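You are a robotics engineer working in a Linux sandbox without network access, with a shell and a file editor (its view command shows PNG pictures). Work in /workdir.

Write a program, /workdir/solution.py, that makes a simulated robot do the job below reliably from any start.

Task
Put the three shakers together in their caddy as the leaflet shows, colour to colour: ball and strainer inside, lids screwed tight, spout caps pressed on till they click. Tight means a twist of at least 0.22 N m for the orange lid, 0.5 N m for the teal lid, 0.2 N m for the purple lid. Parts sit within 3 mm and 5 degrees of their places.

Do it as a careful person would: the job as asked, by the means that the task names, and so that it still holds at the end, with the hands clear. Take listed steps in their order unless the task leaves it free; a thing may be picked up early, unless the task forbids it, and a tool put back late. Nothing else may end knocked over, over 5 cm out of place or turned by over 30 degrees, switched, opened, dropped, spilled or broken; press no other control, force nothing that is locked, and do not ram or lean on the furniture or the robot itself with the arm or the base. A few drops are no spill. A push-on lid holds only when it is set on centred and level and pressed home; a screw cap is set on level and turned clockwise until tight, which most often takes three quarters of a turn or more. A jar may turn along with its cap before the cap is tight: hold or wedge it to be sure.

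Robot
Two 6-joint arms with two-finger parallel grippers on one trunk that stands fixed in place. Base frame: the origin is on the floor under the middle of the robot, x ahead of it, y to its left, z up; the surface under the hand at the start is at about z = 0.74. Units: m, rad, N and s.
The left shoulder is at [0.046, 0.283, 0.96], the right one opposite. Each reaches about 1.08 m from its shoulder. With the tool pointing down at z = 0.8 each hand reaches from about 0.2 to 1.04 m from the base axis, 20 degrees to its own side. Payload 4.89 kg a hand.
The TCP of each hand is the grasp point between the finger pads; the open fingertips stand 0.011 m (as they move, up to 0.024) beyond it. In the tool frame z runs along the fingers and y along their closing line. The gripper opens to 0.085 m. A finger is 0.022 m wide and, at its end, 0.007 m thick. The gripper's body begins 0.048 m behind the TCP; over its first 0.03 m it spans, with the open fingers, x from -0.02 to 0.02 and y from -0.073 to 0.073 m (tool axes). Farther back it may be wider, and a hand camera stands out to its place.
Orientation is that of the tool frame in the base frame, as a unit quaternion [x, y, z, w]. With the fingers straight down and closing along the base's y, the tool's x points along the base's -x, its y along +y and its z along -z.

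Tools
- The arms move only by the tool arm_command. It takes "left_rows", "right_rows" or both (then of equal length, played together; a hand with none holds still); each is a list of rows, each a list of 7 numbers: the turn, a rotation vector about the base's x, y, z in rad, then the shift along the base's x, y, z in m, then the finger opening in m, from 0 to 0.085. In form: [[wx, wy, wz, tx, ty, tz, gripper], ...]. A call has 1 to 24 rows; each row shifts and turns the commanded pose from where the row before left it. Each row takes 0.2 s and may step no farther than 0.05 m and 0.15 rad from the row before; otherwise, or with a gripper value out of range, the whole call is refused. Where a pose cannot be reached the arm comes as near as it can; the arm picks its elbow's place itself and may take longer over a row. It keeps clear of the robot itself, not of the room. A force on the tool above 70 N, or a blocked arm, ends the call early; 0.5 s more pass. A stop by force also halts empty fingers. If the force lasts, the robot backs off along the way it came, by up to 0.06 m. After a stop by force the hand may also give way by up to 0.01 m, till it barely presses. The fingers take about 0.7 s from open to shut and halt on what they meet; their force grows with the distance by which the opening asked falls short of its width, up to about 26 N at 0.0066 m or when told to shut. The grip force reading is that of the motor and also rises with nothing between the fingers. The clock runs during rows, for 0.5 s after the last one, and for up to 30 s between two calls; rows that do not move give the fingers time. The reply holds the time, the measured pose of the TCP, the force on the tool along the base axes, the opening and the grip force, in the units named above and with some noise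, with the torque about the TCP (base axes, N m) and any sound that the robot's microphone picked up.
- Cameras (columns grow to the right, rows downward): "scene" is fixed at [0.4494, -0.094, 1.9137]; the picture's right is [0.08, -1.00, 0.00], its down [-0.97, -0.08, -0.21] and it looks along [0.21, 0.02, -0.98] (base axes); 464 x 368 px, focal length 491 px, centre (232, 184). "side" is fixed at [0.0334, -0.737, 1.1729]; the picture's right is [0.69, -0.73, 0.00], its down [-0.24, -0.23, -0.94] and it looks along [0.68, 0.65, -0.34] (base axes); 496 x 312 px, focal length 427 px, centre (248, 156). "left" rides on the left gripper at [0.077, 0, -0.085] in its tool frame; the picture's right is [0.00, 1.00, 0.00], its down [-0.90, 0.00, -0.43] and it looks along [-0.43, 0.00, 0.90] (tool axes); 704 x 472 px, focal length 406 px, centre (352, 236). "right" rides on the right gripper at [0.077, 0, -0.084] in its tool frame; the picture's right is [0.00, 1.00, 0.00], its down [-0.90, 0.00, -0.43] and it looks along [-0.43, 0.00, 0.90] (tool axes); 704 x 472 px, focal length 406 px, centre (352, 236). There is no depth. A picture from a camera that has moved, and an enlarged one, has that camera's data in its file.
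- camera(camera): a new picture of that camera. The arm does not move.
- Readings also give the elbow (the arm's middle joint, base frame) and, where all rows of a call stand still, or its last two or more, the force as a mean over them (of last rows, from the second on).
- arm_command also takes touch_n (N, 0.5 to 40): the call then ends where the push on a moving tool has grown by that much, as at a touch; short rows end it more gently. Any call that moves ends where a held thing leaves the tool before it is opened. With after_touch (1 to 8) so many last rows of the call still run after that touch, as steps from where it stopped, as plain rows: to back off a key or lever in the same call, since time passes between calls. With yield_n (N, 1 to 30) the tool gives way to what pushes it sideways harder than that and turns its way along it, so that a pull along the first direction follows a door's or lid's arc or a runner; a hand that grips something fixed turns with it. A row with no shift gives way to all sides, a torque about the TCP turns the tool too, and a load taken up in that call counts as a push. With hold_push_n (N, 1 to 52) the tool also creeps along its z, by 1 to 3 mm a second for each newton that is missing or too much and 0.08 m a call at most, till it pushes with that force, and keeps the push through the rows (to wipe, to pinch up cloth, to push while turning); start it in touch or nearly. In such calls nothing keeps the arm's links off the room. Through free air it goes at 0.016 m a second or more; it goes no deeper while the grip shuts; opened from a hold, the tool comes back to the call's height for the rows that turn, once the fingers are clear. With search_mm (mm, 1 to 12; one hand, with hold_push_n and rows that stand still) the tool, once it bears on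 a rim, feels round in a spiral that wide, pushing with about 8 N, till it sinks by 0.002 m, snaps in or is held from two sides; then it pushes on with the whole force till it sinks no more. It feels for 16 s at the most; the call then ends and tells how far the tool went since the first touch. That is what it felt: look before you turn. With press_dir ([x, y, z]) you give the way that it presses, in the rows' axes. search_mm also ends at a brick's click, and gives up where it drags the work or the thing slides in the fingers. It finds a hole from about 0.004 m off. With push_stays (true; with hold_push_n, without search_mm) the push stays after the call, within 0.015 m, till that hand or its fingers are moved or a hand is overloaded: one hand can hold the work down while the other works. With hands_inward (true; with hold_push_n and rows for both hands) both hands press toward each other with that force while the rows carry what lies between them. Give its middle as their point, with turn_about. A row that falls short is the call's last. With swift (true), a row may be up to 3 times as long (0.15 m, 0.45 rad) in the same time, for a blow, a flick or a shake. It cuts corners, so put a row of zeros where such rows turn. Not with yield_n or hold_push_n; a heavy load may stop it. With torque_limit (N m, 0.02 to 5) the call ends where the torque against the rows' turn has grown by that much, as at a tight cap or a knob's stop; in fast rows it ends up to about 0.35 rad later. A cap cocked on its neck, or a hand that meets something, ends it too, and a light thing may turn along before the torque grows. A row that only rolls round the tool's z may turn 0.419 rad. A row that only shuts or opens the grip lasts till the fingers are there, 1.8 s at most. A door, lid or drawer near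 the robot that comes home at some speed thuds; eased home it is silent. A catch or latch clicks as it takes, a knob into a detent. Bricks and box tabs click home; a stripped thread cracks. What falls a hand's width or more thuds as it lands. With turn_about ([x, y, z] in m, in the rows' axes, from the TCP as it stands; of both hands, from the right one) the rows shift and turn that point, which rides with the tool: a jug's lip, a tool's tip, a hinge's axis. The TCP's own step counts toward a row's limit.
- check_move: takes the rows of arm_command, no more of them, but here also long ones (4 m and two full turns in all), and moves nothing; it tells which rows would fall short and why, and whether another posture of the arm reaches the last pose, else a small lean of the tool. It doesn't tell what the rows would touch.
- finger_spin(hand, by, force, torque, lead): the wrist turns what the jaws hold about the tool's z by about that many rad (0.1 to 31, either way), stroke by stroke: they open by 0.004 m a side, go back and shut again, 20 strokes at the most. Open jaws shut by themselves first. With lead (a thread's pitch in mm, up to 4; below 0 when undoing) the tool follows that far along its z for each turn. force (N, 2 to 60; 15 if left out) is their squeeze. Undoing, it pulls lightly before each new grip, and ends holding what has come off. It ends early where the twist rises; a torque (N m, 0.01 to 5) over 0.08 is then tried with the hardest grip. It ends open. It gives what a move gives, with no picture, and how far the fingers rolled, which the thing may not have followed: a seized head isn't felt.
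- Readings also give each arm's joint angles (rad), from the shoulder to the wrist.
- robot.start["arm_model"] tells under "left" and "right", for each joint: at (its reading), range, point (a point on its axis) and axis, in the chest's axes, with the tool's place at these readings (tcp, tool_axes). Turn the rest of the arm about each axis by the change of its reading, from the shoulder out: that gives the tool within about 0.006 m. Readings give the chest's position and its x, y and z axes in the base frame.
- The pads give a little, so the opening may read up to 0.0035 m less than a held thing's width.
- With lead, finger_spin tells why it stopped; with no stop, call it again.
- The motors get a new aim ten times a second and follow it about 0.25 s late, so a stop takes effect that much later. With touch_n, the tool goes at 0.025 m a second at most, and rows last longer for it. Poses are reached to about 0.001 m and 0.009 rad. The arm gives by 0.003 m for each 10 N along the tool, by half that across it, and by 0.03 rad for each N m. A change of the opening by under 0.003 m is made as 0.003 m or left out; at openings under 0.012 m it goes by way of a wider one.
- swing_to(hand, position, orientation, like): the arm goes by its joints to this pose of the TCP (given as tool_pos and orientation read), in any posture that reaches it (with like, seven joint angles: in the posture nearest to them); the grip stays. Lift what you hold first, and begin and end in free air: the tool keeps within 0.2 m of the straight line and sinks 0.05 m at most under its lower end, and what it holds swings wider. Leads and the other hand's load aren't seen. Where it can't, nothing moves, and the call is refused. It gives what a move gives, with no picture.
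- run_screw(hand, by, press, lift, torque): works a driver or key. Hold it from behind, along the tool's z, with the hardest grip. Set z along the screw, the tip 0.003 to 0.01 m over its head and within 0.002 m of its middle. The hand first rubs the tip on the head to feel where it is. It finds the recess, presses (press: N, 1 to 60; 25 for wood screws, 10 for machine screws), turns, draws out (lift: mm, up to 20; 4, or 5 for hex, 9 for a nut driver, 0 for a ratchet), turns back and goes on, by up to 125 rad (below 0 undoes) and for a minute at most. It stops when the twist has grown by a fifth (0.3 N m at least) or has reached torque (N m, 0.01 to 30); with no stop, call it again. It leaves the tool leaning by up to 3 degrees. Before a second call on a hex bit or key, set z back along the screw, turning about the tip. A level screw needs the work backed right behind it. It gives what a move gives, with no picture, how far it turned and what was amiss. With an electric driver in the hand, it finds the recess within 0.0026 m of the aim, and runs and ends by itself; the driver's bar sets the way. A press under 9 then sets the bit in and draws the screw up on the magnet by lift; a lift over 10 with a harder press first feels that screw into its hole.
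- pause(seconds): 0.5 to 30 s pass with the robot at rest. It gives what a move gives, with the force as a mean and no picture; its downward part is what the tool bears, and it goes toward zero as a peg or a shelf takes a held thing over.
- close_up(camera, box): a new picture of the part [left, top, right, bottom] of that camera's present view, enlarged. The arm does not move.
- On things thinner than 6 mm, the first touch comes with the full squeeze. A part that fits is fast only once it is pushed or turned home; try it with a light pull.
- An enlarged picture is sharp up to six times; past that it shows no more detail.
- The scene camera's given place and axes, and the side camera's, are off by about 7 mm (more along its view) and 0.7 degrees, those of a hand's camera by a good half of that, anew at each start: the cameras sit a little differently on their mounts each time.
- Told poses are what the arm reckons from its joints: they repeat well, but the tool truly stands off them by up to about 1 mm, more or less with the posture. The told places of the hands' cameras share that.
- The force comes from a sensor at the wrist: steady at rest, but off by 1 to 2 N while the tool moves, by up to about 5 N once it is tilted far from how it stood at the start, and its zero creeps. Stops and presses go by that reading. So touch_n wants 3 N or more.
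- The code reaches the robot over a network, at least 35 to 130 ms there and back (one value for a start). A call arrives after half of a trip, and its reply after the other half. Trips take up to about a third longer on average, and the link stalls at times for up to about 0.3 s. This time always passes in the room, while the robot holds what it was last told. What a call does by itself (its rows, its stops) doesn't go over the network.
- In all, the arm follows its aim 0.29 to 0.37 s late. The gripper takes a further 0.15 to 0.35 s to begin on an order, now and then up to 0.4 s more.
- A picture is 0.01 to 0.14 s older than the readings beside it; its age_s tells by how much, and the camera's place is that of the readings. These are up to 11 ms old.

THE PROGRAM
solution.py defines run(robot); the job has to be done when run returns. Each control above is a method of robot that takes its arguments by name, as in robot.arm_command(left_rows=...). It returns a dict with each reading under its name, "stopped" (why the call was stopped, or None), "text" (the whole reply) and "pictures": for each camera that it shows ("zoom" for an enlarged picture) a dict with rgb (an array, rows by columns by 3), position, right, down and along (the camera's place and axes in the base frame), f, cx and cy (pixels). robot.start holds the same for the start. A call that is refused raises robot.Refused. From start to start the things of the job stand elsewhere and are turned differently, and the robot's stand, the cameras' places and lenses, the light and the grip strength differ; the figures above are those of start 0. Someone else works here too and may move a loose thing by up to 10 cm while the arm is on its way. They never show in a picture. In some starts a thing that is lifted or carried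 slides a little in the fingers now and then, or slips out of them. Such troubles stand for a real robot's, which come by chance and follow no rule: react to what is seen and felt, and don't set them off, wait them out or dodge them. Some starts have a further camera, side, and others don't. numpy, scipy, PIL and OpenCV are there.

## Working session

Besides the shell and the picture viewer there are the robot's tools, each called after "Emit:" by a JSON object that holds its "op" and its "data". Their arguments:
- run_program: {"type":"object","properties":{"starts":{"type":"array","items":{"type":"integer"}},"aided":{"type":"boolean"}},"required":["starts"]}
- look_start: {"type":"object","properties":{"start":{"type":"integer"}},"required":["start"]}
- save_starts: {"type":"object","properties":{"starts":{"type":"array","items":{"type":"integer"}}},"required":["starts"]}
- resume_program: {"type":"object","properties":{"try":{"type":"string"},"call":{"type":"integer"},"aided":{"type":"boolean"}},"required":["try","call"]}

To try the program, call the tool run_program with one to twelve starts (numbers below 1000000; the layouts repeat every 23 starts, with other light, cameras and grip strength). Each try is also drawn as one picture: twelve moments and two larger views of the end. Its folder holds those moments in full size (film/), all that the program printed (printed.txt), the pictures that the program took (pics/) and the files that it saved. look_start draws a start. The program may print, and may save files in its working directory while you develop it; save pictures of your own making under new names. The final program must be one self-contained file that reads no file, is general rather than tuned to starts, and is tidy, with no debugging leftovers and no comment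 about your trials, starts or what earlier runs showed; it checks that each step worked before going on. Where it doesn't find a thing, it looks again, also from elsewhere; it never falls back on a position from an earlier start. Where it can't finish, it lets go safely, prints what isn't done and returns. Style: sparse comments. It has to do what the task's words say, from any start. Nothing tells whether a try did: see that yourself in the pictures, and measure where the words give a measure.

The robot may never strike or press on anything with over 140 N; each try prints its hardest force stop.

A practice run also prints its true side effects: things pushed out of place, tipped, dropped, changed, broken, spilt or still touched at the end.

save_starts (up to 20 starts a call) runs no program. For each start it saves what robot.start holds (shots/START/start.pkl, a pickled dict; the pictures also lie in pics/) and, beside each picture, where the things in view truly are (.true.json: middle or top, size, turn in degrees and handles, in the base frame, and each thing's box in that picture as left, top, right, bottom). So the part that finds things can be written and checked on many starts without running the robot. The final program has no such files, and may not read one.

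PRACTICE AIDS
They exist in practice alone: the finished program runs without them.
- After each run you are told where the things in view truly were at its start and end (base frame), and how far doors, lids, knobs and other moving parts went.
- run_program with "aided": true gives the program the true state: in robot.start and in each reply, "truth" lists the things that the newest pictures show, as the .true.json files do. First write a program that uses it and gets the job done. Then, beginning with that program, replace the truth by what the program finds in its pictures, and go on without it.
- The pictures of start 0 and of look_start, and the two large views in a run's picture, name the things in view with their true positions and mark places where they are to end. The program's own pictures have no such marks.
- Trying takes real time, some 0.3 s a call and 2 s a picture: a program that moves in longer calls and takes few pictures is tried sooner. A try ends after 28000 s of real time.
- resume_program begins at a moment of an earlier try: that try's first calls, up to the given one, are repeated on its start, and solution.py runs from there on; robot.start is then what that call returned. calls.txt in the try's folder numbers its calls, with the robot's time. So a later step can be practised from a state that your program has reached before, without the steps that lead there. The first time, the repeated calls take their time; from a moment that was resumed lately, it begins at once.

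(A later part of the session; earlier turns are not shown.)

```bash
cd /workdir; cat src/a_geometry.py src/c_motion.py
```

```text
"""Puts three shakers together in their caddy, seeing with the two hand cameras."""
import itertools

import cv2
import numpy as np
from scipy import ndimage
from scipy.spatial.distance import cdist
from scipy.spatial.transform import Rotation, Slerp

AHEAD, LEFT, UP = np.eye(3)
TABLE, MAT, MAT_SIZE = 0.74, 0.748, (0.135, 0.43)
LEAFLET_SIZE = 0.21, 0.149
OVERHEAD = 0.88
OPEN = 0.085
CAMERA_PLACE, CAMERA_TILT = np.array([0.077, 0, -0.085]), 0.4435


class Trouble(Exception):
    """A step did not go as planned."""


# ---------------------------------------------------------------- geometry

def norm(v):
    return np.linalg.norm(v, axis=-1)


def unit(v):
    return v / np.maximum(norm(v), 1e-12)[..., None]


def dot(a, b):
    return (a * b).sum(-1)


def angle(a, b):
    return np.arccos(np.clip(dot(unit(a), unit(b)), -1, 1))


def turn(w):
    w = np.asarray(w, float)
    return Rotation.from_rotvec(w.reshape(-1, 3)).as_matrix().reshape(w.shape + (3,))


def pose(R=np.eye(3), p=np.zeros(3)):
    T = np.zeros(np.broadcast_shapes(np.shape(R)[:-2], np.shape(p)[:-1]) + (4, 4))
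    T[..., :3, :3], T[..., :3, 3], T[..., 3, 3] = R, p, 1
    return T


def shifted(T, d):
    return pose(T[..., :3, :3], T[..., :3, 3] + d)


def mapped(T, points):
    return points @ np.swapaxes(T[..., :3, :3], -1, -2) + T[..., None, :3, 3]


def frame(p, axis):
    """The pose at p whose z is the axis, by the shortest turn from upright."""
    side = np.cross(UP, axis)
    return pose(turn((unit(side) if norm(side) > 1e-9 else AHEAD) * angle(UP, axis)), p)


def steps(path):
    """Rotation vectors and shifts from each pose to the next."""
    R = path[1:, :3, :3] @ np.swapaxes(path[:-1, :3, :3], 1, 2)
    return Rotation.from_matrix(R).as_rotvec(), np.diff(path[:, :3, 3], axis=0)


def resampled(path, marks, at):
    R = Slerp(marks, Rotation.from_matrix(path[:, :3, :3]))(at).as_matrix()
    return pose(R, np.column_stack([np.interp(at, marks, x) for x in path[:, :3, 3].T]))


def line(a, b, count):
    return resampled(np.array([a, b]), [0, 1], np.linspace(0, 1, count + 1))


def pointing(heading, lean):
    """Tool axes: fingers leaning from straight down toward the heading, the camera behind them."""
    return turn(np.multiply.outer(heading, UP)) @ turn(np.multiply.outer(lean, -LEFT)) @ np.diag([-1., 1, -1])


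def box(centre, half, T=np.eye(4)):
    return T @ pose(p=centre), half, 0.


class Room:
    """Boxes and cylinders (pose, half sizes, corner radius) and balls, for asking distances."""

    def __init__(self, grounds, solids, balls):
        poses, half, corner = (np.array(x) for x in zip(*grounds, *solids))
        inverse = np.linalg.inv(poses)
        self.axes = inverse[:, :3, :3].transpose(2, 1, 0).reshape(3, -1).astype(np.float32)
        self.origins = inverse[:, :3, 3].T.astype(np.float32)
        self.core = (half - np.outer(corner, [1, 1, 0])).T.astype(np.float32)
        self.corner, self.grounds, self.balls = corner.astype(np.float32), len(grounds), balls

    def clearance(self, centres, radii):
        """For each set of balls its least gap. Gaps to the ground count fourfold, as fingers work near it."""
        points = centres.reshape(-1, 3).astype(np.float32)
        x, y, z = np.moveaxis(abs((points @ self.axes).reshape(len(points), 3, -1) + self.origins) - self.core, 1, 0)
        side = np.hypot(x.clip(0), y.clip(0)) + np.minimum(np.maximum(x, y), 0) - self.corner
        gaps = np.hypot(side.clip(0), z.clip(0)) + np.minimum(np.maximum(side, z), 0)
        gaps = gaps.reshape(len(centres), len(radii), -1) - radii[:, None].astype(np.float32)
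        gaps[..., :self.grounds] *= 4
        others = (cdist(points, self.balls[0]) - self.balls[1]).min(1).reshape(len(centres), -1) - radii
        return np.minimum(gaps.min((1, 2)), others.min(1))


# ---------------------------------------------------------------- the arms

def fingertip(opening):
    """How far the fingertips stand beyond the TCP."""
    return np.sqrt(0.0572 ** 2 - (opening / 2 - 0.0046) ** 2) - 0.0325


def hand_balls(opening):
    """The hand as rows of x, y, z, radius in the tool frame."""
    y, z = opening / 2, fingertip(opening)
    finger = [(0.0075, y + 0.0035, z - 0.0035, 0.0035), (0.005, y + 0.007, z - 0.013, 0.007),
              (0.005, y + 0.007, z - 0.024, 0.007), (0.004, y + 0.012, z - 0.036, 0.012),
              (0.005, y + 0.021, z - 0.048, 0.015), (0.007, y / 2 + 0.037, z / 2 - 0.063, 0.017),
              (0.006, 0.054, -0.078, 0.02), (0.003, 0.018, -0.069, 0.023)]
    body = [(0, 0, z, 0.046) for z in (-0.11, -0.15, -0.19)] + [(0, 0, z, 0.055) for z in (-0.23, -0.265)]
    camera = [(0.08, 0, -0.098, 0.028), (0.05, 0, -0.11, 0.022), (-0.04, 0, -0.088, 0.026), (-0.04, 0, -0.112, 0.026)]
    return np.vstack([np.multiply(finger, (a, b, 1, 1)) for a in (1, -1) for b in (1, -1)] + [body, camera])


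class Arm:
    """One arm in its elbow-up posture: its state, kinematics and body."""
    UPPER, FORE, ASIDE, ALONG, TOOL = 0.425, 0.392, 0.134, 0.1, 0.242

    def __init__(self, name, start):
        self.name, self.side = name, 1 if name == 'left' else -1
        model = start['arm_model'][name]
        self.base = np.add(start['chest position'], model['point'][0])
        self.limits = np.delete(model['range'], 2, axis=0) + [0.06, -0.06]
        self.limits[2, 0], self.limits[4] = 0.3, (0.4, np.pi - 0.4)
        self.read(start)
        self.rest = pose(pointing(0., 0.), self.base + [0.3, self.side * 0.12, 0.12])
        self.opening, self.held, self.mount, self.gains = OPEN, None, np.zeros(6), None

    def read(self, reply):
        self.at = pose(Rotation.from_quat(reply[self.name + '_orientation']).as_matrix(), reply[self.name + '_tool_pos'])
        self.width = reply[self.name + '_gripper_width']
        self.force, self.moment = (np.array(reply[self.name + key]) for key in ('_contact_force', '_moment'))

    def forward(self, q):
        heading, lift, bend, pitch, swing, roll = q.T[:, :, None]
        out = np.cos(heading) * AHEAD - self.side * np.sin(heading) * LEFT
        across = self.side * np.cross(UP, out)

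        def ray(a):
            return np.sin(a) * out + np.cos(a) * UP
        link, under = ray(lift + bend - pitch + np.pi / 2), ray(lift + bend - pitch + np.pi)
        z = np.sin(swing) * under - np.cos(swing) * across
        x = self.side * np.sin(roll) * np.cross(z, link) - np.cos(roll) * link
        p = self.UPPER * ray(lift) + self.FORE * ray(lift + bend) - self.ASIDE * across + self.ALONG * link + self.TOOL * z
        return pose(np.stack([x, np.cross(z, x), z], -1), self.base + p)

    def inverse(self, T):
        """Joint angles, how far they are inside their limits, and balls along the links."""
        x, z = T[:, :3, 0], T[:, :3, 2]
        centre = T[:, :3, 3] - self.TOOL * z - self.base
        radius = norm(centre[:, :2])
        heading = -self.side * np.arctan2(centre[:, 1], centre[:, 0]) - np.arcsin(np.minimum(self.ASIDE / radius, 1))
        out = np.outer(np.cos(heading), AHEAD) - self.side * np.outer(np.sin(heading), LEFT)
        across = self.side * np.cross(UP, out)
        tip = np.arctan2(-dot(z, out), -z[:, 2])
        link = np.cos(tip)[:, None] * out - np.outer(np.sin(tip), UP)
        wrist = centre - self.ALONG * link + self.ASIDE * across
        bend = np.arccos(np.clip((dot(wrist, wrist) - self.UPPER ** 2 - self.FORE ** 2) / (2 * self.UPPER * self.FORE), -1, 1))
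        lift = np.arctan2(dot(wrist, out), wrist[:, 2]) - np.arctan2(self.FORE * np.sin(bend), self.UPPER + self.FORE * np.cos(bend))
        roll = np.arctan2(self.side * dot(x, np.cross(z, link)), -dot(x, link))
        q = np.column_stack([heading, lift, bend, lift + bend - tip, angle(z, -across), roll])
        slack = np.minimum(np.minimum(q - self.limits[:, 0], self.limits[:, 1] - q).min(1), 5 * (radius - 0.2))
        elbow = self.UPPER * (np.sin(lift)[:, None] * out + np.outer(np.cos(lift), UP))
        balls = ([elbow * k - 0.138 * across for k in (0, 0.25, 0.5, 0.75, 1)] + [elbow + (wrist - elbow) * k for k in np.linspace(0, 1, 7)]
                 + [wrist + 0.025 * across, wrist - 0.06 * across, centre - 0.125 * link, centre - 0.06 * link])
        return q, slack, self.base + np.stack(balls, 1)

    def reaches(self, points):
        """Whether the hand, pointing down, gets to these points and some way above them."""
        return self.inverse(pose(pointing(0., 0.), np.reshape(points, (-1, 3)) + 0.06 * UP))[1] > 0

    def hand(self, opening, loaded):
        return np.vstack([hand_balls(opening), self.held.balls()]) if loaded and self.held else hand_balls(opening)

    def lowest(self, T):
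        hand = self.hand(self.width, True)
        return (mapped(T, hand[:, :3])[..., 2] - hand[:, 3]).min(-1)

    def body(self, T, opening, loaded=False):
        """Ball centres for each pose, their radii, and the gap to the arm's own links (below 0 out of reach)."""
        _, slack, links = self.inverse(T)
        hand = self.hand(opening, loaded)
        centres = mapped(T, hand[:, :3])
        girth = np.r_[[0.075] * 6, [0.055] * 10]
        wide = (hand[:, 2] > -0.13) & (hand[:, 3] > 0.015) | (hand[:, 2] > 0.03)
        own = (norm(centres[:, wide, None] - links[:, None, :11]) - girth[:11] - hand[wide, 3, None]).min((1, 2))
        return np.concatenate([centres, links], 1), np.r_[hand[:, 3], girth], np.where(slack > 0, own, -1)


# ---------------------------------------------------------------- moving

def furniture(mat, leaflet):
    """Grounds and solids of the work station: table, mat, ball rest; shelf, its legs, the leaflet and its stand."""
    grounds = [box([0, 0, TABLE - 0.1], (3, 3, 0.1))]
    if mat is None:
        return grounds, []
    grounds += [box([0, 0, TABLE], (*MAT_SIZE, MAT - TABLE), mat), box([-0.015, -0.297, MAT], (0.02, 0.088, 0.006), mat)]
    solids = [box([0.415, -0.025, 1.74], (0.25, 0.5, 0.5), mat), *(box([0.37, y, 1], (0.035, 0.03, 0.3), mat) for y in (0.455, -0.47))]
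    (wide, high), card = LEAFLET_SIZE, leaflet @ CARD
    return grounds, solids + [box([0.002, 0, high], (0.002, wide, high), card), box([0.06, 0, high], (0.06, wide - 0.02, high), card)]


class Mover:
    """Moves the arms on paths that keep clear of everything known."""

    def __init__(self, robot):
        self.robot = robot
        self.left, self.right = self.arms = [Arm(name, robot.start) for name in ('left', 'right')]
        self.mat = self.leaflet = None
        self.shakers, self.loose = {}, []

    @property
    def caddy(self):
        """The three wells, then the parts in them."""
        return [shaker[kind] for kind in SHAPES for shaker in self.shakers.values() if kind in shaker]

    @property
    def things(self):
        return self.caddy + self.loose

    def besides(self, *things):
        """All else that can hide something."""
        return [thing for thing in self.things if thing not in things] + ([] if self.leaflet is None else [Card(self.leaflet)])

    def other(self, arm):
        return self.left if arm is self.right else self.right

    def room(self, arm, without=(), alone=True):
        grounds, solids = furniture(self.mat, self.leaflet)
        solids += [solid for thing in self.things if thing not in without for solid in thing.solids()]
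        if self.shakers:
            grounds.append(box(-0.018 * UP, (0.042, 0.14, 0.003), self.caddy[1].T))
        other = self.other(arm)
        centres, radii, _ = other.body((other.rest if alone else other.at)[None], other.width)
        return Room(grounds, solids, (centres[0], radii))

    def gaps(self, arm, poses, room, opening, loaded=False):
        """The least gap at each pose."""
        centres, radii, own = arm.body(poses.reshape(-1, 4, 4), opening, loaded)
        return np.minimum(room.clearance(centres, radii), own).reshape(poses.shape[:-2])

    def call(self, control, **arguments):
        reply = getattr(self.robot, control)(**arguments)
        for arm in self.arms:
            arm.read(reply)
        return reply

    def command(self, arm, rows, **options):
        rows = np.column_stack([rows, np.full(len(rows), arm.opening)])
        for part in np.array_split(rows, -(-len(rows) // 24)):
            reply = self.call('arm_command', **{arm.name + '_rows': part.tolist()}, **options)
            if reply['stopped']:
                break
        return reply

    def follow(self, arm, path, speed, **options):
        path = np.concatenate([arm.at[None], np.reshape(path, (-1, 4, 4))])
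        turns, shifts = steps(path)
        times = np.r_[0, np.cumsum(np.maximum(norm(shifts) / speed, norm(turns) / 0.72) + 1e-6)]
        rows = np.hstack(steps(resampled(path, times, np.linspace(0, times[-1], 2 + int(times[-1] / 0.2)))))
        return self.command(arm, np.vstack([rows, np.zeros(6)]), **options)

    def move(self, arm, path, speed=0.1):
        self.check(arm, self.follow(arm, path, speed)['stopped'])

    def feel(self, arm, goal, force=5., speed=0.025):
        """Goes straight for the goal and tells whether a touch ended the move."""
        stopped = self.follow(arm, goal, speed, touch_n=force)['stopped']
        touched = bool(stopped) and 'changed by' in stopped
        self.check(arm, not touched and stopped)
        return touched

    def check(self, arm, stopped):
        if stopped:
            raise Trouble(f'the {arm.name} arm {stopped}')
        if arm.held and arm.width < 0.006:
            raise Trouble(f'the {arm.held} has left the hand')

    def grip(self, arm, opening):
        arm.opening = float(np.clip(opening, 0, OPEN))
        if abs(arm.opening - arm.width) > 0.002:
            self.command(arm, np.zeros((1, 6)))

    def route(self, arm, goal):
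        """The cheapest path that rises or draws back, crosses over, and comes in again, with its gaps; None if there is none."""
        room, opening = self.room(arm, alone=False), max(arm.opening, arm.width)
        ends = np.array([arm.at, goal])
        least = np.minimum(0.005, self.gaps(arm, ends, room, opening, True) - 0.002)

        def rate(path, least):
            gap = self.gaps(arm, path, room, opening, True)
            turns, shifts = steps(path)
            weight = 1 + 2 * (arm.lowest(path) < OVERHEAD) + 30 * np.clip(1 - gap / 0.04, 0, None) ** 2
            cost = (norm(shifts) + 0.2 * norm(turns)) @ (weight[1:] + weight[:-1]) / 2
            return (cost if gap.min() > least else np.inf), path, gap

        offsets = [np.array([-back, 0, up]) for back in (0, 0.07, 0.15, 0.26) for up in (0, 0.04, 0.1, 0.17)]
        outs, ins = ([rate(line(T, shifted(T, d), 1 + int(norm(d) / 0.015)), gap) for d in offsets] for T, gap in zip(ends, least))
        pairs = [(a[0] + b[0] + norm(a[1][-1, :3, 3] - b[1][-1, :3, 3]), a, b) for a in outs for b in ins]
        best, found = np.inf, None
        for bound, a, b in sorted(pairs, key=lambda pair: pair[0]):
            if bound >= best:
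                break
            q = arm.inverse(np.array([a[1][-1], b[1][-1]]))[0]
            count = 3 + int(abs(q[1] - q[0]) @ [30, 25, 20, 10, 10, 5])
            cost, path, gap = rate(arm.forward(np.linspace(*q, count)), 0.005)
            if a[0] + cost + b[0] < best:
                best = a[0] + cost + b[0]
                found = np.concatenate([a[1][1:], path[1:-1], b[1][::-1]]), np.r_[a[2][1:], gap[1:-1], b[2][::-1]]
        return found

    def travel(self, arm, goal, alone=True):
        if alone:
            self.park(self.other(arm))
        found = self.route(arm, goal)
        if found is None and goal is not arm.rest:
            self.park(arm)
            found = self.route(arm, goal)
        if found is None:
            raise Trouble(f'there is no free path for the {arm.name} arm')
        path, gap = found
        self.move(arm, path, np.clip(0.05 + 5 * gap, 0.06, 0.16 if arm.held else 0.24))

    def park(self, arm):
        if norm(arm.at[:3, 3] - arm.rest[:3, 3]) > 0.02:
            self.travel(arm, arm.rest, alone=False)

    def withdraw(self, arm, by=0.06):
        self.move(arm, shifted(arm.at, -by * arm.at[:3, 2]))

    def viewpoint(self, arm, target, distance, heading, pitch, floor=0.):
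        """A free hand pose that aims the camera at the target from about the wished direction (degrees)."""
        swings, dips, backs = (x.ravel() for x in np.meshgrid([0, 20, -20, 45, -45, 75, -75], [0, 12, -12, 24], [0, 0.05, 0.12]))
        R = pointing(np.radians(heading + swings), np.radians(pitch + dips) - CAMERA_TILT)
        along = R @ [-np.sin(CAMERA_TILT), 0, np.cos(CAMERA_TILT)]
        T = pose(R, target - (distance + backs)[:, None] * along - R @ CAMERA_PLACE)
        gap = self.gaps(arm, T, self.room(arm), arm.width if arm.held else OPEN, True)
        eyes = T[:, :3, 3] + R @ CAMERA_PLACE
        blocked = [sum(thing.hides(eye, target[None])[0] for thing in self.besides() if norm((thing.p - target)[:2]) > 0.02) for eye in eyes]
        cost = abs(swings) / 60 + abs(dips) / 30 + 8 * backs + 20 * np.clip(0.04 - gap, 0, None) + blocked
        cost[(gap < 0.012) | (arm.lowest(T) < floor)] = np.inf
        return T[cost.argmin()] if cost.min() < np.inf else None
```

```bash
cd /workdir; cat src/b_vision.py
```

```text
# ---------------------------------------------------------------- the things

class Shape:
    """A solid of revolution about its middle. Profile rows: radius and height in mm,
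    whether the next face bears the thing's colour, and how well this corner shows."""
    PITCH = 0.0025

    def __init__(self, profile):
        r, h, tone, crease = np.array(profile, float).T
        r, h = r / 1000, (h - h.max() / 2) / 1000
        self.radius, self.half, self.corners = r.max(), h.max(), np.column_stack([r, h])
        self.r, self.h, self.dr = r[:-1], h[:-1], np.diff(r)
        self.dh = np.where(np.diff(h) == 0, 1e-5, np.diff(h))
        self.tone, self.crease = np.r_[tone[:-1], 0], crease
        self.ring, phase = self.spread(2 * np.pi * r)
        self.out = np.column_stack([np.cos(2 * np.pi * phase), np.sin(2 * np.pi * phase), 0 * phase])
        self.cloud = self.out * r[self.ring, None] + np.outer(h[self.ring], UP)
        self.face, self.run = self.spread(abs(self.dh))

    def spread(self, lengths):
        counts = (lengths / self.PITCH).astype(int)
        return np.repeat(np.arange(len(counts)), counts), np.concatenate([(np.arange(n) + 0.5) / n for n in counts])

    def below(self, axis):
        """How far the thing reaches under its middle when its axis stands so."""
        return (np.stack([norm(axis[..., :2]), -axis[..., 2]], -1) @ self.corners.T).max(-1)

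    def hit(self, eye, rays):
        """For each ray the face that it meets first (-1 for none) and the distance."""
        slope, start = rays[:, 2:] * self.dr, self.r * self.dh + (eye[2] - self.h) * self.dr
        a = dot(rays[:, :2], rays[:, :2])[:, None] * self.dh ** 2 - slope ** 2
        b = (rays[:, :2] @ eye[:2])[:, None] * self.dh ** 2 - slope * start
        c = eye[:2] @ eye[:2] * self.dh ** 2 - start ** 2
        with np.errstate(all='ignore'):
            t = (np.multiply.outer([1, -1], np.sqrt(b * b - a * c)) - b) / a
            run = (eye[2] + t * rays[:, 2:] - self.h) / self.dh
        t = np.where((run >= 0) & (run <= 1) & (t > 0), t, 9).min(0)
        return np.where(t.min(1) < 9, t.argmin(1), -1), t.min(1)

    def contour(self, eye):
        """Points where an edge may show from the eye, their tangents, and for creases the corner's number."""
        r, h = self.corners[self.ring].T
        before, after = (self.dh[i] * (self.out @ eye - r) > self.dr[i] * (eye[2] - h) for i in (self.ring - 1, self.ring))
        keep = (before != after) | before & (self.crease[self.ring] > 0)
        points, tangents = [self.cloud[keep]], [np.cross(UP, self.out[keep])]
        corner = [np.where(before & after, self.ring, 0)[keep]]
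        cosine = ((self.r + self.dr * (eye[2] - self.h) / self.dh) / norm(eye[:2]))[self.face]
        keep = (abs(cosine) < 1) & (self.dh[self.face] > 0)
        i, run = self.face[keep], self.run[keep]
        for side in (1, -1):
            phase = np.arctan2(eye[1], eye[0]) + side * np.arccos(cosine[keep])
            out = np.column_stack([np.cos(phase), np.sin(phase), 0 * phase])
            tangents.append(out * self.dr[i, None] + np.outer(self.dh[i], UP))
            points.append(out * self.r[i, None] + np.outer(self.h[i], UP) + tangents[-1] * run[:, None])
            corner.append(0 * i)
        return np.vstack(points), unit(np.vstack(tangents)), np.concatenate(corner)


SHAPES = {
    'well': Shape([(0, 0, 0, 0), (31.45, 0, 0, 0), (31.45, 0.7, 1, 0), (31.4, 29.3, 1, 0.3), (30.6, 30, 1, 0), (27.8, 30, 1, 0),
                   (26.4, 27.7, 1, 0), (26.55, 1.7, 0, 0.5), (0, 1.7, 0, 0)]),
    'cup': Shape([(0, 0, 0, 0), (23.9, 0, 0, 0.3), (26.3, 58.1, 1, 1), (26.9, 83.9, 0, 1), (26.9, 110, 0, 0.5), (25.2, 110, 0, 0.5),
                  (22.5, 3, 0, 0), (0, 3, 0, 0)]),
    'ball': Shape([(14.85 * np.sin(a), 14.85 * (1 - np.cos(a)), 1, 0) for a in np.linspace(0, np.pi, 13)]),
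    'strainer': Shape([(0, 0, 0, 0), (21.8, 0, 0, 0.5), (22, 8.6, 0, 0), (26.45, 8.6, 0, 0.3), (26.6, 9.8, 1, 1), (20.3, 10, 0, 1),
                       (20.3, 2, 0, 0), (6.4, 2, 0, 0), (6.35, 21.4, 1, 0.5), (5.7, 22, 1, 0), (0, 22, 0, 0)]),
    'lid': Shape([(0, 28, 1, 0), (27.8, 28, 1, 0), (27.8, 0, 1, 0.5), (30.4, 0, 1, 0.3), (30.55, 28.7, 1, 0.4), (28.2, 31.3, 1, 0),
                  (9, 31.3, 1, 0), (8.9, 43.5, 1, 0), (8, 45, 1, 0), (6.8, 45, 1, 0.8), (6.8, 29, 1, 0), (0, 29, 0, 0)]),
    'cap': Shape([(0, 14, 1, 0), (9.9, 14, 1, 0), (9.9, 0, 1, 0.8), (12.45, 0, 1, 0.3), (12.65, 17, 1, 0.5), (11.4, 18, 1, 0), (0, 18, 0, 0)])}
COLOURS = ('orange', 'teal', 'purple')
KINDS = {**dict.fromkeys(COLOURS, ('cup', 'lid', 'cap')), 'yellow': ('ball',), 'white': ('strainer',)}
WELL_SPACING, WELL_HEIGHT = 0.095, MAT + 0.021
CARD = pose(turn(0.525 * LEFT), (TABLE + 0.005) * UP)


class Thing:
    """A part, or a well of the caddy, with its pose and how well that fits the pictures."""

    def __init__(self, kind, colour, T):
        self.kind, self.colour, self.T, self.shape = kind, colour, T, SHAPES[kind]
        self.score = self.share = self.lead = self.failures = 0
        self.seen_from = self.p + UP

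    def __str__(self):
        return f'{self.colour} {self.kind}'

    @property
    def p(self):
        return self.T[:3, 3]

    @property
    def axis(self):
        return self.T[:3, 2]

    @property
    def tilt(self):
        return angle(self.axis, UP)

    def at(self, T):
        return Thing(self.kind, self.colour, T)

    def like(self, other):
        return (self.kind, self.colour) == (other.kind, other.colour)

    def solids(self):
        r, h = self.shape.radius, self.shape.half
        pieces = {'lid': [(r, -h, 0.0085), (0.009, 0.0085, h)], 'strainer': [(r, -h, -0.001), (0.007, -0.001, h)]}
        return [(self.T @ pose(p=UP * (a + b) / 2), (r, r, (b - a) / 2), r) for r, a, b in pieces.get(self.kind, [(r, -h, h)])]

    def balls(self):
        """Rows of x, y, z, radius that about fill the thing."""
        r, h = self.shape.radius, self.shape.half
        if self.kind in ('lid', 'strainer'):
            small = h * 0.7
            points = [*(turn(a * UP) @ [r - 0.8 * small, 0, small - h] for a in np.arange(8) * np.pi / 4), UP * (h - small)]
        else:
            small, points = r * 1.15, np.outer(np.linspace(-1, 1, 4), UP * max(h - 0.7 * r, 0))
        return np.column_stack([mapped(self.T, np.array(points)), np.full(len(points), small)])

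    def hit(self, eye, rays):
        R = self.T[:3, :3]
        return self.shape.hit((eye - self.p) @ R, rays @ R)

    def explains(self, other):
        """Whether what was taken for the other may have been a glimpse of this cup."""
        alike = self.kind == 'cup' and other.colour in (self.colour, 'white')
        return alike and self.hit(other.seen_from, unit(other.p - other.seen_from)[None])[0][0] >= 0

    def hides(self, eye, points):
        rays, lengths = unit(points - eye), norm(points - eye)
        hidden = norm(np.cross(rays, self.p - eye)) < np.hypot(self.shape.radius, self.shape.half)
        if hidden.any():
            hidden[hidden] = self.hit(eye, rays[hidden])[1] < lengths[hidden] - 0.0015
        return hidden


class Card:
    """The leaflet, as something that hides what lies behind it."""
    colour = None

    def __init__(self, leaflet):
        self.p, self.inverse = leaflet[:3, 3], np.linalg.inv(leaflet @ CARD)

    def hides(self, eye, points):
        a, b = mapped(self.inverse, eye[None]), mapped(self.inverse, points)
        _, across, up = (a + (b - a) * a[:, :1] / (a - b)[:, :1]).T
        return (a[:, 0] * b[:, 0] < 0) & (abs(across) < LEAFLET_SIZE[0] + 0.002) & (up < 2 * LEAFLET_SIZE[1])


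# ---------------------------------------------------------------- seeing

def white_balance(rgb):
    """Channel gains that give the coolest large surface, the grey mat, its proper colour."""
    light = np.log(rgb[::4, ::4].reshape(-1, 3) + 1)
    light = light[(light.mean(1) > np.median(light.mean(1)) - 0.7) & (light.max(1) < 5.5)]
    warmth = light[:, 0] - light[:, 2]
    low, high = np.percentile(warmth, [5, 30])
    cast = np.median((light - light[:, 1:2])[(warmth >= low) & (warmth <= high)], 0) + [0.03, 0, 0.01]
    return np.exp(cast.max() - cast).astype(np.float32)


class View:
    """One picture of a hand camera."""

    def __init__(self, picture, arm):
        self.arm, self.f = arm, picture['f']
        self.centre = np.array([picture['cx'], picture['cy']]) - 0.5
        axes = Rotation.from_matrix(np.column_stack([picture[key] for key in ('right', 'down', 'along')]))
        self.told = pose(axes.as_matrix(), picture['position'])
        self.place()
        rgb = cv2.GaussianBlur(np.asarray(picture['rgb'], np.float32), (0, 0), 0.7)
        if arm.gains is None:
            arm.gains = white_balance(rgb)
        self.image = np.minimum(rgb * arm.gains, 255)
        self.light = np.log(self.image + 12)
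        self.size = np.array(self.image.shape[1::-1])
        self.tones, self.masks = {}, {}
        self.fingers = np.zeros(self.image.shape[:2], np.uint8)
        y, z = arm.width / 2, fingertip(arm.width)
        links = [[(0.012, y - 0.001, z + 0.001), (0.012, y + 0.009, z + 0.001), (0.012, y - 0.001, z - 0.04), (0.012, y + 0.02, z - 0.04)],
                 [(0.012, y + 0.001, z - 0.036), (0.012, y + 0.03, z - 0.036), (0.018, 0.073, -0.07), (0.018, 0.004, -0.065)]]
        for link, side in itertools.product(links, (1, -1)):
            corners = np.vstack([np.multiply(link, (a, side, 1)) for a in (1, -1)])
            cv2.fillConvexPoly(self.fingers, self.hull(mapped(arm.at, corners)), 1)

    def place(self):
        self.T = self.told @ pose(turn(self.arm.mount[3:]), self.arm.mount[:3])
        self.eye, self.R = self.T[:3, 3], self.T[:3, :3]

    def pixels(self, points):
        local = (points - self.eye) @ self.R
        return self.centre + self.f * local[..., :2] / np.maximum(local[..., 2:], 0.01)

    def hull(self, points):
        return cv2.convexHull(self.pixels(points).round().astype(np.int32))

    def rays(self, pixels):
        flat = (pixels - self.centre) / self.f
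        return unit(np.concatenate([flat, np.ones_like(flat[..., :1])], -1)) @ self.R.T

    def ground(self, pixels, height):
        rays = self.rays(pixels)
        return self.eye + rays * (height - self.eye[2]) / np.minimum(rays[..., 2:], -1e-3)

    def read(self, image, pixels):
        x, y = np.moveaxis(pixels.round().clip(0, self.size - 1).astype(int), -1, 0)
        return image[y, x]

    def shows(self, pixels):
        return ((pixels > 2) & (pixels < self.size - 3)).all(-1) & (self.read(self.fingers, pixels) == 0)

    def tone(self, colour):
        """How much each pixel has the colour, from 0 to 1; white counts by brightness alone."""
        if colour not in self.tones:
            red, green, blue = np.moveaxis(self.light, 2, 0)
            a, b = red - green, green - blue
            limits = {'orange': lambda: ((a - 0.26) / 0.2, (b - 0.05) / 0.1), 'teal': lambda: ((-a - 0.2) / 0.3, (b + 0.25) / 0.1),
                      'purple': lambda: ((a - b - 0.2) / 0.35, (-b - 0.05) / 0.15, (a + 0.05) / 0.1),
                      'yellow': lambda: ((b - 0.42) / 0.3, (0.4 - a) / 0.08, (a + 0.1) / 0.1)}
            self.tones[colour] = blue / 0.2 if colour == 'white' else np.min(limits[colour](), 0).clip(0, 1)
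        return self.tones[colour]

    def mask(self, colour):
        if colour not in self.masks:
            self.masks[colour] = self.whites() if colour == 'white' else self.tone(colour) > 0.5
        return self.masks[colour]

    def whites(self):
        """Narrow stretches that are neutral and lighter than their surroundings."""
        small = cv2.resize((self.light * 40).astype(np.uint8), None, fx=0.25, fy=0.25, interpolation=cv2.INTER_AREA)
        around = cv2.resize(cv2.medianBlur(small, 41).astype(np.float32), self.size.tolist()) / 40
        warmth, wood = (x[..., 0] - x[..., 2] for x in (self.light, around))
        blue = self.light[..., 2]
        lighter = (blue - around[..., 2] > 0.16) & (cv2.morphologyEx(blue, cv2.MORPH_TOPHAT, np.ones((27, 27))) > 0.12)
        return lighter & (np.ptp(self.light, axis=2) < 0.33) & ((wood < 0.22) | (warmth < wood - 0.15))

    def patches(self, colour, known=()):
        """Pixels of each patch of the colour that shows whole and belongs to no known thing, largest first."""
        mask = self.mask(colour).astype(np.uint8)
        for thing in known:
            if thing.colour == colour or colour == 'white' and thing.kind == 'cup':
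                hull = self.hull(mapped(thing.T, thing.shape.cloud * 1.06))
                cv2.polylines(cv2.fillConvexPoly(mask, hull, 0), [hull], True, 0, 4)
        mask = cv2.morphologyEx(mask & (self.fingers == 0), cv2.MORPH_CLOSE, np.ones((3, 3)))
        found = []
        for outline in cv2.findContours(mask, cv2.RETR_EXTERNAL, cv2.CHAIN_APPROX_NONE)[0]:
            border = outline[:, 0]
            if len(border) > 25:
                size = np.ptp(border, axis=0).max() * norm(self.ground(border.mean(0), MAT) - self.eye) / self.f
                if 0.018 < size < 0.18 and np.mean([self.shows(border + d) for d in ((2, 2), (-2, 2))]) > 0.9:
                    filled = cv2.drawContours(0 * mask, [cv2.convexHull(outline) if colour == 'white' else outline], 0, 1, -1)
                    found.append(cv2.findNonZero(filled)[:, 0])
        return sorted(found, key=len, reverse=True)

    def cover(self, thing, others):
        """How much of the thing's coloured surface shows its colour; NaN where the picture cannot tell."""
        span = np.ptp(self.pixels(mapped(thing.T, thing.shape.cloud)), axis=0)
        grid = self.pixels(thing.p) + span * np.mgrid[-0.6:0.6:30j, -0.6:0.6:30j].reshape(2, -1).T
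        rays = self.rays(grid)
        face, length = thing.hit(self.eye, rays)
        toned = (thing.shape.tone[face] > 0) & (face != 0)
        keep = toned & self.shows(grid)
        for other in set(others) - {thing}:
            keep[keep] = ~other.hides(self.eye, (self.eye + rays * length[:, None])[keep])
        if keep.sum() < max(40, 0.5 * toned.sum()) or norm(thing.p - self.eye) > 0.5:
            return np.nan
        return self.read(self.mask(thing.colour), grid[keep]).mean()

    def snap(self, pixels, normals, reach, colour, sides):
        """The offset of the best edge along each normal and its quality. Sides tell where the colour lies, 0 for unknown."""
        step = 0.5 if reach < 5 else 1.
        pad = int(round(2 / step))
        offsets = np.arange(-int(reach / step) - pad, int(reach / step) + pad + 1) * step
        strips = (pixels[:, None] + offsets[:, None] * normals[:, None]).astype(np.float32)
        along = (normals[:, None, ::-1] * [1.2, -1.2]).astype(np.float32)
        first, middle, last = (cv2.remap(self.image, strips + k * along, None, cv2.INTER_LINEAR, None, cv2.BORDER_REPLICATE) for k in (-1, 0, 1))
        colours = (first + middle + last) / 3
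        change = ndimage.gaussian_filter1d(norm(np.gradient(colours, step, axis=1)), 0.35 / step, axis=1)
        strength = (change - 0.4 * norm(last - first)).clip(0) / (colours.mean(2) + 30)
        tone = cv2.remap(self.tone(colour), strips, None, cv2.INTER_LINEAR, None, cv2.BORDER_REPLICATE)
        gate = np.where(sides[:, None] != 0, (1.6 * sides[:, None] * (tone[:, :-2 * pad] - tone[:, 2 * pad:])).clip(0, 1), 1)
        a, b, c = (change[:, pad + k:len(offsets) - pad + k] for k in (-1, 0, 1))
        quality = (strength ** 2 / (strength ** 2 + 0.025 ** 2))[:, pad:-pad] * gate * ((b >= a) & (b > c))
        best = np.arange(len(pixels)), np.argmax(quality * strength[:, pad:-pad] ** 0.3 * np.exp(-(offsets[pad:-pad] / reach) ** 2), 1)
        fine = ((a - c) / np.minimum(2 * (a - 2 * b + c), -1e-6))[best].clip(-0.5, 0.5)
        return offsets[pad:-pad][best[1]] + step * fine, quality[best]

    def edges(self, thing, reach, others=()):
        """Rows of: edge point, how the edge moves in the picture as the point moves, its offset, weight and quality."""
        shape, R = thing.shape, thing.T[:3, :3]
        points, tangents, corner = shape.contour((self.eye - thing.p) @ R)
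        points = points @ R.T + thing.p
        keep = self.shows(self.pixels(points))
        for other in {thing, *others}:
            keep[keep] = ~other.hides(self.eye, points[keep])
        points, tangents, corner, pixels = points[keep], tangents[keep] @ R.T, corner[keep], self.pixels(points[keep])
        normals = unit(self.pixels(points + 1e-4 * tangents) - pixels)[:, ::-1] * [1, -1]
        rays = self.rays(np.vstack([pixels - 1.5 * normals, pixels + 1.5 * normals]))
        inner, outer = faces = thing.hit(self.eye, rays)[0].reshape(2, -1)
        tones = 1. * (faces >= 0) if thing.kind == 'strainer' and thing.tilt > 1.2 else shape.tone[faces]
        weights = np.where(corner > 0, shape.crease[corner], np.where(faces.min(0) < 0, 0.5, 0.2))
        for other in {other for other in others if other.colour == thing.colour and norm(other.p - thing.p) < 0.15} - {thing}:
            alike = (faces < 0) & (other.shape.tone[other.hit(self.eye, rays)[0]] > 0).reshape(2, -1)
            tones[alike], weights[alike.any(0)] = 1, 0.1
        sides = tones[0] - tones[1]
        weights[sides != 0] = 1
        weights = weights * norm(np.cross(tangents, unit(points - self.eye)))
        keep = (inner != outer) & ((corner == 0) | (sides != 0) | (np.maximum(inner, outer) == corner) & (abs(inner - outer) == 1))
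        if reach > 5:
            keep &= sides != 0
        if not keep.any():
            return np.zeros((0, 9))
        points, pixels, normals = points[keep], pixels[keep], normals[keep]
        slopes = np.column_stack([self.f * normals, -dot(normals, pixels - self.centre)]) @ self.R.T / ((points - self.eye) @ self.R[:, 2:])
        shaded = thing.colour == 'white' and norm(thing.p - self.eye) < 0.16
        offsets, quality = self.snap(pixels, normals, reach, thing.colour, sides[keep] * (not shaded))
        return np.column_stack([points, slopes, offsets, weights[keep], quality])

    def shows_knob(self, strainer):
        """Whether the inner edges of a strainer show; its outer ones look like the rim of a bare cup."""
        rows = self.edges(strainer, 2)
        rows = rows[norm(np.cross(rows[:, :3] - strainer.p, strainer.axis)) < 0.021]
        return rows[:, 7] @ (rows[:, 8] * np.exp(-0.5 * (rows[:, 6] / 0.8) ** 2)) > 0.23 * (rows[:, 7].sum() + 3)


def solve(J, rows, reach, stiffness, strain):
    """The robust least-squares step for edge rows, held by springs that are already strained."""
    offsets, trust = rows[:, 6], rows[:, 7] * rows[:, 8]
    weights = trust
    for scale in (reach, reach / 2, reach / 3, reach / 4):
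        step = np.linalg.solve((J.T * weights) @ J + stiffness, J.T @ (weights * offsets) - stiffness @ strain)
        weights = trust / (1 + ((offsets - J @ step) / scale) ** 2)
    return step


def fit(views, things, spread, others=(), reaches=(9, 4, 2.5, 2), axes=np.eye(3)):
    """Moves the things together onto their edges. The spread (m and rad, along the axes) is how far they may be off."""
    start, moved = np.mean([thing.p for thing in things], 0), np.zeros(6)
    A = np.kron(np.eye(2), axes)
    stiffness = A @ np.diag(np.asarray(spread, float) ** -2) @ A.T
    for reach in reaches:
        rows = np.vstack([view.edges(thing, reach, [*others, *things]) for view in views for thing in things])
        pivot = start + moved[:3]
        J = np.column_stack([rows[:, 3:6], np.cross(rows[:, :3] - pivot, rows[:, 3:6])])
        step = solve(J, rows, reach, stiffness, moved)
        moved += step
        for thing in things:
            thing.T = pose(turn(step[3:]), pivot + step[:3]) @ shifted(thing.T, -pivot)
    support = rows[:, 8] * np.exp(-0.5 * ((rows[:, 6] - J @ step) / 0.8) ** 2)
    for thing in things:
        thing.score, thing.share = rows[:, 7] @ (support - 0.45), rows[:, 7] @ support / (rows[:, 7].sum() + 3)
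    return things[0].share


def calibrate(arm, views, wells):
    """Finds how the hand's camera truly sits, from pictures of the wells taken from several sides."""
    spread = np.r_[0.02, 0.02, 0.001, 1e-4, 1e-4, 0.05, [0.004] * 3, [0.01] * 3, [0.0004] * 3 * len(views)]
    state = np.r_[np.zeros(6), arm.mount, np.zeros(3 * len(views))]
    told = [view.told for view in views]
    for reach in (36, 20, 10, 5, 2.5, 2, 2):
        pivot, blocks, columns = wells[1].p.copy(), [], []
        for k, view in enumerate(views):
            rows = np.vstack([view.edges(well, reach, wells) for well in wells])
            points, slopes = rows[:, :3], rows[:, 3:6]
            blocks.append(rows)
            columns.append(np.column_stack([slopes, np.cross(points - pivot, slopes), -slopes @ view.R, -np.cross(points - view.eye, slopes) @ view.R,
                                            np.kron(np.eye(len(views))[k], -slopes)]))
        J, rows = np.vstack(columns), np.vstack(blocks)
        step = solve(J, rows, reach, np.diag((3 / spread) ** 2), state)
        state += step
        arm.mount = state[6:12].copy()
        for well in wells:
            well.T = pose(turn(step[3:6]), pivot + step[:3]) @ shifted(well.T, -pivot)
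        for view, T, slip in zip(views, told, state[12:].reshape(-1, 3)):
            view.told = shifted(T, slip)
            view.place()
    return min(rows[:, 7] @ (rows[:, 8] * (abs(rows[:, 6]) < 1)) / (rows[:, 7].sum() + 3) for rows in blocks)


def directions(tilt, count):
    return [turn(a * UP) @ [np.sin(np.radians(tilt)), 0, np.cos(np.radians(tilt))] for a in np.arange(count) * 2 * np.pi / count]


STANCES = {'ball': [UP], 'cup': [UP, *directions(14, 4), *directions(90, 16), -UP],
           'strainer': [UP, *directions(18, 6), *directions(149, 8)],
           'lid': [UP, *directions(12, 4), *directions(90, 10), *directions(148, 8)],
           'cap': [UP, *directions(25, 6), *directions(90, 10), -UP]}
LOOSE = (0.03, 0.03, 0.004, 0.3, 0.3, 0.3)
SEATED = (0.001, 0.001, 0.004, 0.3, 0.3, 0.3)


def guesses(view, pixels, colour):
    """Resting parts whose coloured outline would cover this patch of pixels, best first, with the overlap."""
    low, high = pixels.min(0), pixels.max(0)
    middle, size = (low + high) / 2, (high - low).max() * 0.85 + 4
    grid = (middle + size * np.mgrid[-1:1:26j, -1:1:26j].reshape(2, -1).T).round()
    grid = grid[view.shows(grid)]
    patch = np.isin(grid @ [1, 4096], pixels @ [1, 4096])
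    rays, found = view.rays(grid), []
    for kind in KINDS[colour] if patch.any() else ():
        shape = SHAPES[kind]
        for axis in STANCES[kind]:
            band = 0.016 * axis * (kind == 'cup')
            height = (TABLE + MAT) / 2 + shape.below(axis) + band[2]
            thing, aim = Thing(kind, colour, frame(np.zeros(3), axis)), grid[patch].mean(0)
            for _ in range(2):
                thing.T[:3, 3] = view.ground(aim, height) - band
                face = thing.hit(view.eye, rays)[0]
                covered = face >= 0 if kind == 'strainer' else shape.tone[face] > 0
                if covered.any():
                    aim = aim + grid[patch].mean(0) - grid[covered].mean(0)
            found.append(((covered & patch).sum() / (covered | patch).sum(), thing))
    return sorted(found, key=lambda pair: -pair[0])


def identify(views, candidates, others, spread=LOOSE):
    """Fits each candidate and gives the best, with its lead over any that would need another grasp."""
    for thing in candidates:
        fit(views[-1:], [thing], spread, others)
        if len(views) > 1:
            fit(views, [thing], spread, others, (14, 7, 4, 2.5, 2))
        if thing.kind == 'ball':
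            thing.T = pose(p=thing.p)
        thing.score -= 3 * (thing.tilt > 0.8)
    best = max(candidates, key=lambda thing: thing.score)
    best.lead = best.score - max([0] + [thing.score for thing in candidates if thing.kind != best.kind or angle(thing.axis, best.axis) > 0.5])
    return best


def find_caddy(view, group):
    """Moves the group (the three wells first, then what stands in them) to where the picture shows it."""
    spots = [(i, pixels.mean(0)) for i, colour in enumerate(COLOURS) for pixels in view.patches(colour)]
    row, best = group[0].p - group[2].p, None
    for ((i, first), (j, second)), height in itertools.product(itertools.combinations(spots, 2), (0.775, 0.825, 0.875)):
        a, b = view.ground(first, height), view.ground(second, height)
        if i < j and abs(norm(a - b) / (j - i) - WELL_SPACING) < 0.012:
            R = turn(UP * (np.arctan2(*(a - b)[1::-1]) - np.arctan2(*row[1::-1])))
            move = pose(R, ((a + b) - R @ (group[i].p + group[j].p)) / 2 * [1, 1, 0])
            trial = [thing.at(move @ thing.T) for thing in group]
            if fit([view], trial, (0.02, 0.02, 0.003, 1e-4, 1e-4, 0.1), reaches=(20, 9, 4, 2.5, 2)) > (best[0].share if best else 0.5):
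                best = trial
    for thing, found in zip(group, best or ()):
        thing.T = shifted(found.T, UP * (thing.p[2] - found.p[2]))
    return best is not None


def find_outline(views, T, sides, shade, reach):
    """Shifts and turns T on the table until the pictures show a step of this shade across its sides (from, to, outward)."""
    points = np.vstack([np.linspace(a, b, 30) for a, b, _ in sides])
    outward = np.repeat([0.002 * out for _, _, out in sides], 30, axis=0)
    for x, y, yaw in ((reach, 0, 0.15), (0, reach, 0), (0.006, 0, 0.015), (0, 0.006, 0)):
        grid = np.meshgrid(*(np.linspace(-a, a, 1 + 2 * int(a / b)) for a, b in ((x, 0.002), (y, 0.001), (yaw, min(yaw / 5, 0.01) + 1e-9))))
        x, y, yaw = (a.reshape(-1, 1) for a in grid)
        trials, contrast = T @ pose(turn(yaw * UP), x * AHEAD + y * LEFT), 0
        for view in views:
            inner, outer = (view.pixels(mapped(trials, points + k * outward)) for k in (-1, 1))
            step = (view.read(view.light, outer) - view.read(view.light, inner)) @ shade
            contrast += (step.clip(-0.1, 0.3) * view.shows(inner) * view.shows(outer)).sum(1)
        T = trials[np.argmax(contrast)]
    return T


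def find_mat(views, guess):
    x, y = MAT_SIZE
    sides = [((-x, -y, TABLE), (-x, y, TABLE), -AHEAD), ((x, -y, MAT), (x, y, MAT), AHEAD)]
    return find_outline(views, guess, sides + [((-x, k * y, MAT), (x, k * y, MAT), k * LEFT) for k in (1, -1)], [1, 0, -1], 0.12)


def find_leaflet(views, guess):
    foot, up = CARD[:3, 3], CARD[:3, 2]
    ends = [foot + k * LEAFLET_SIZE[0] * LEFT for k in (1, -1)]
    sides = [(foot, end, -up) for end in ends] + [(end, end + 0.25 * up, unit(end - foot)) for end in ends]
    return find_outline(views, guess, sides, [0, 0, -1], 0.06)
```

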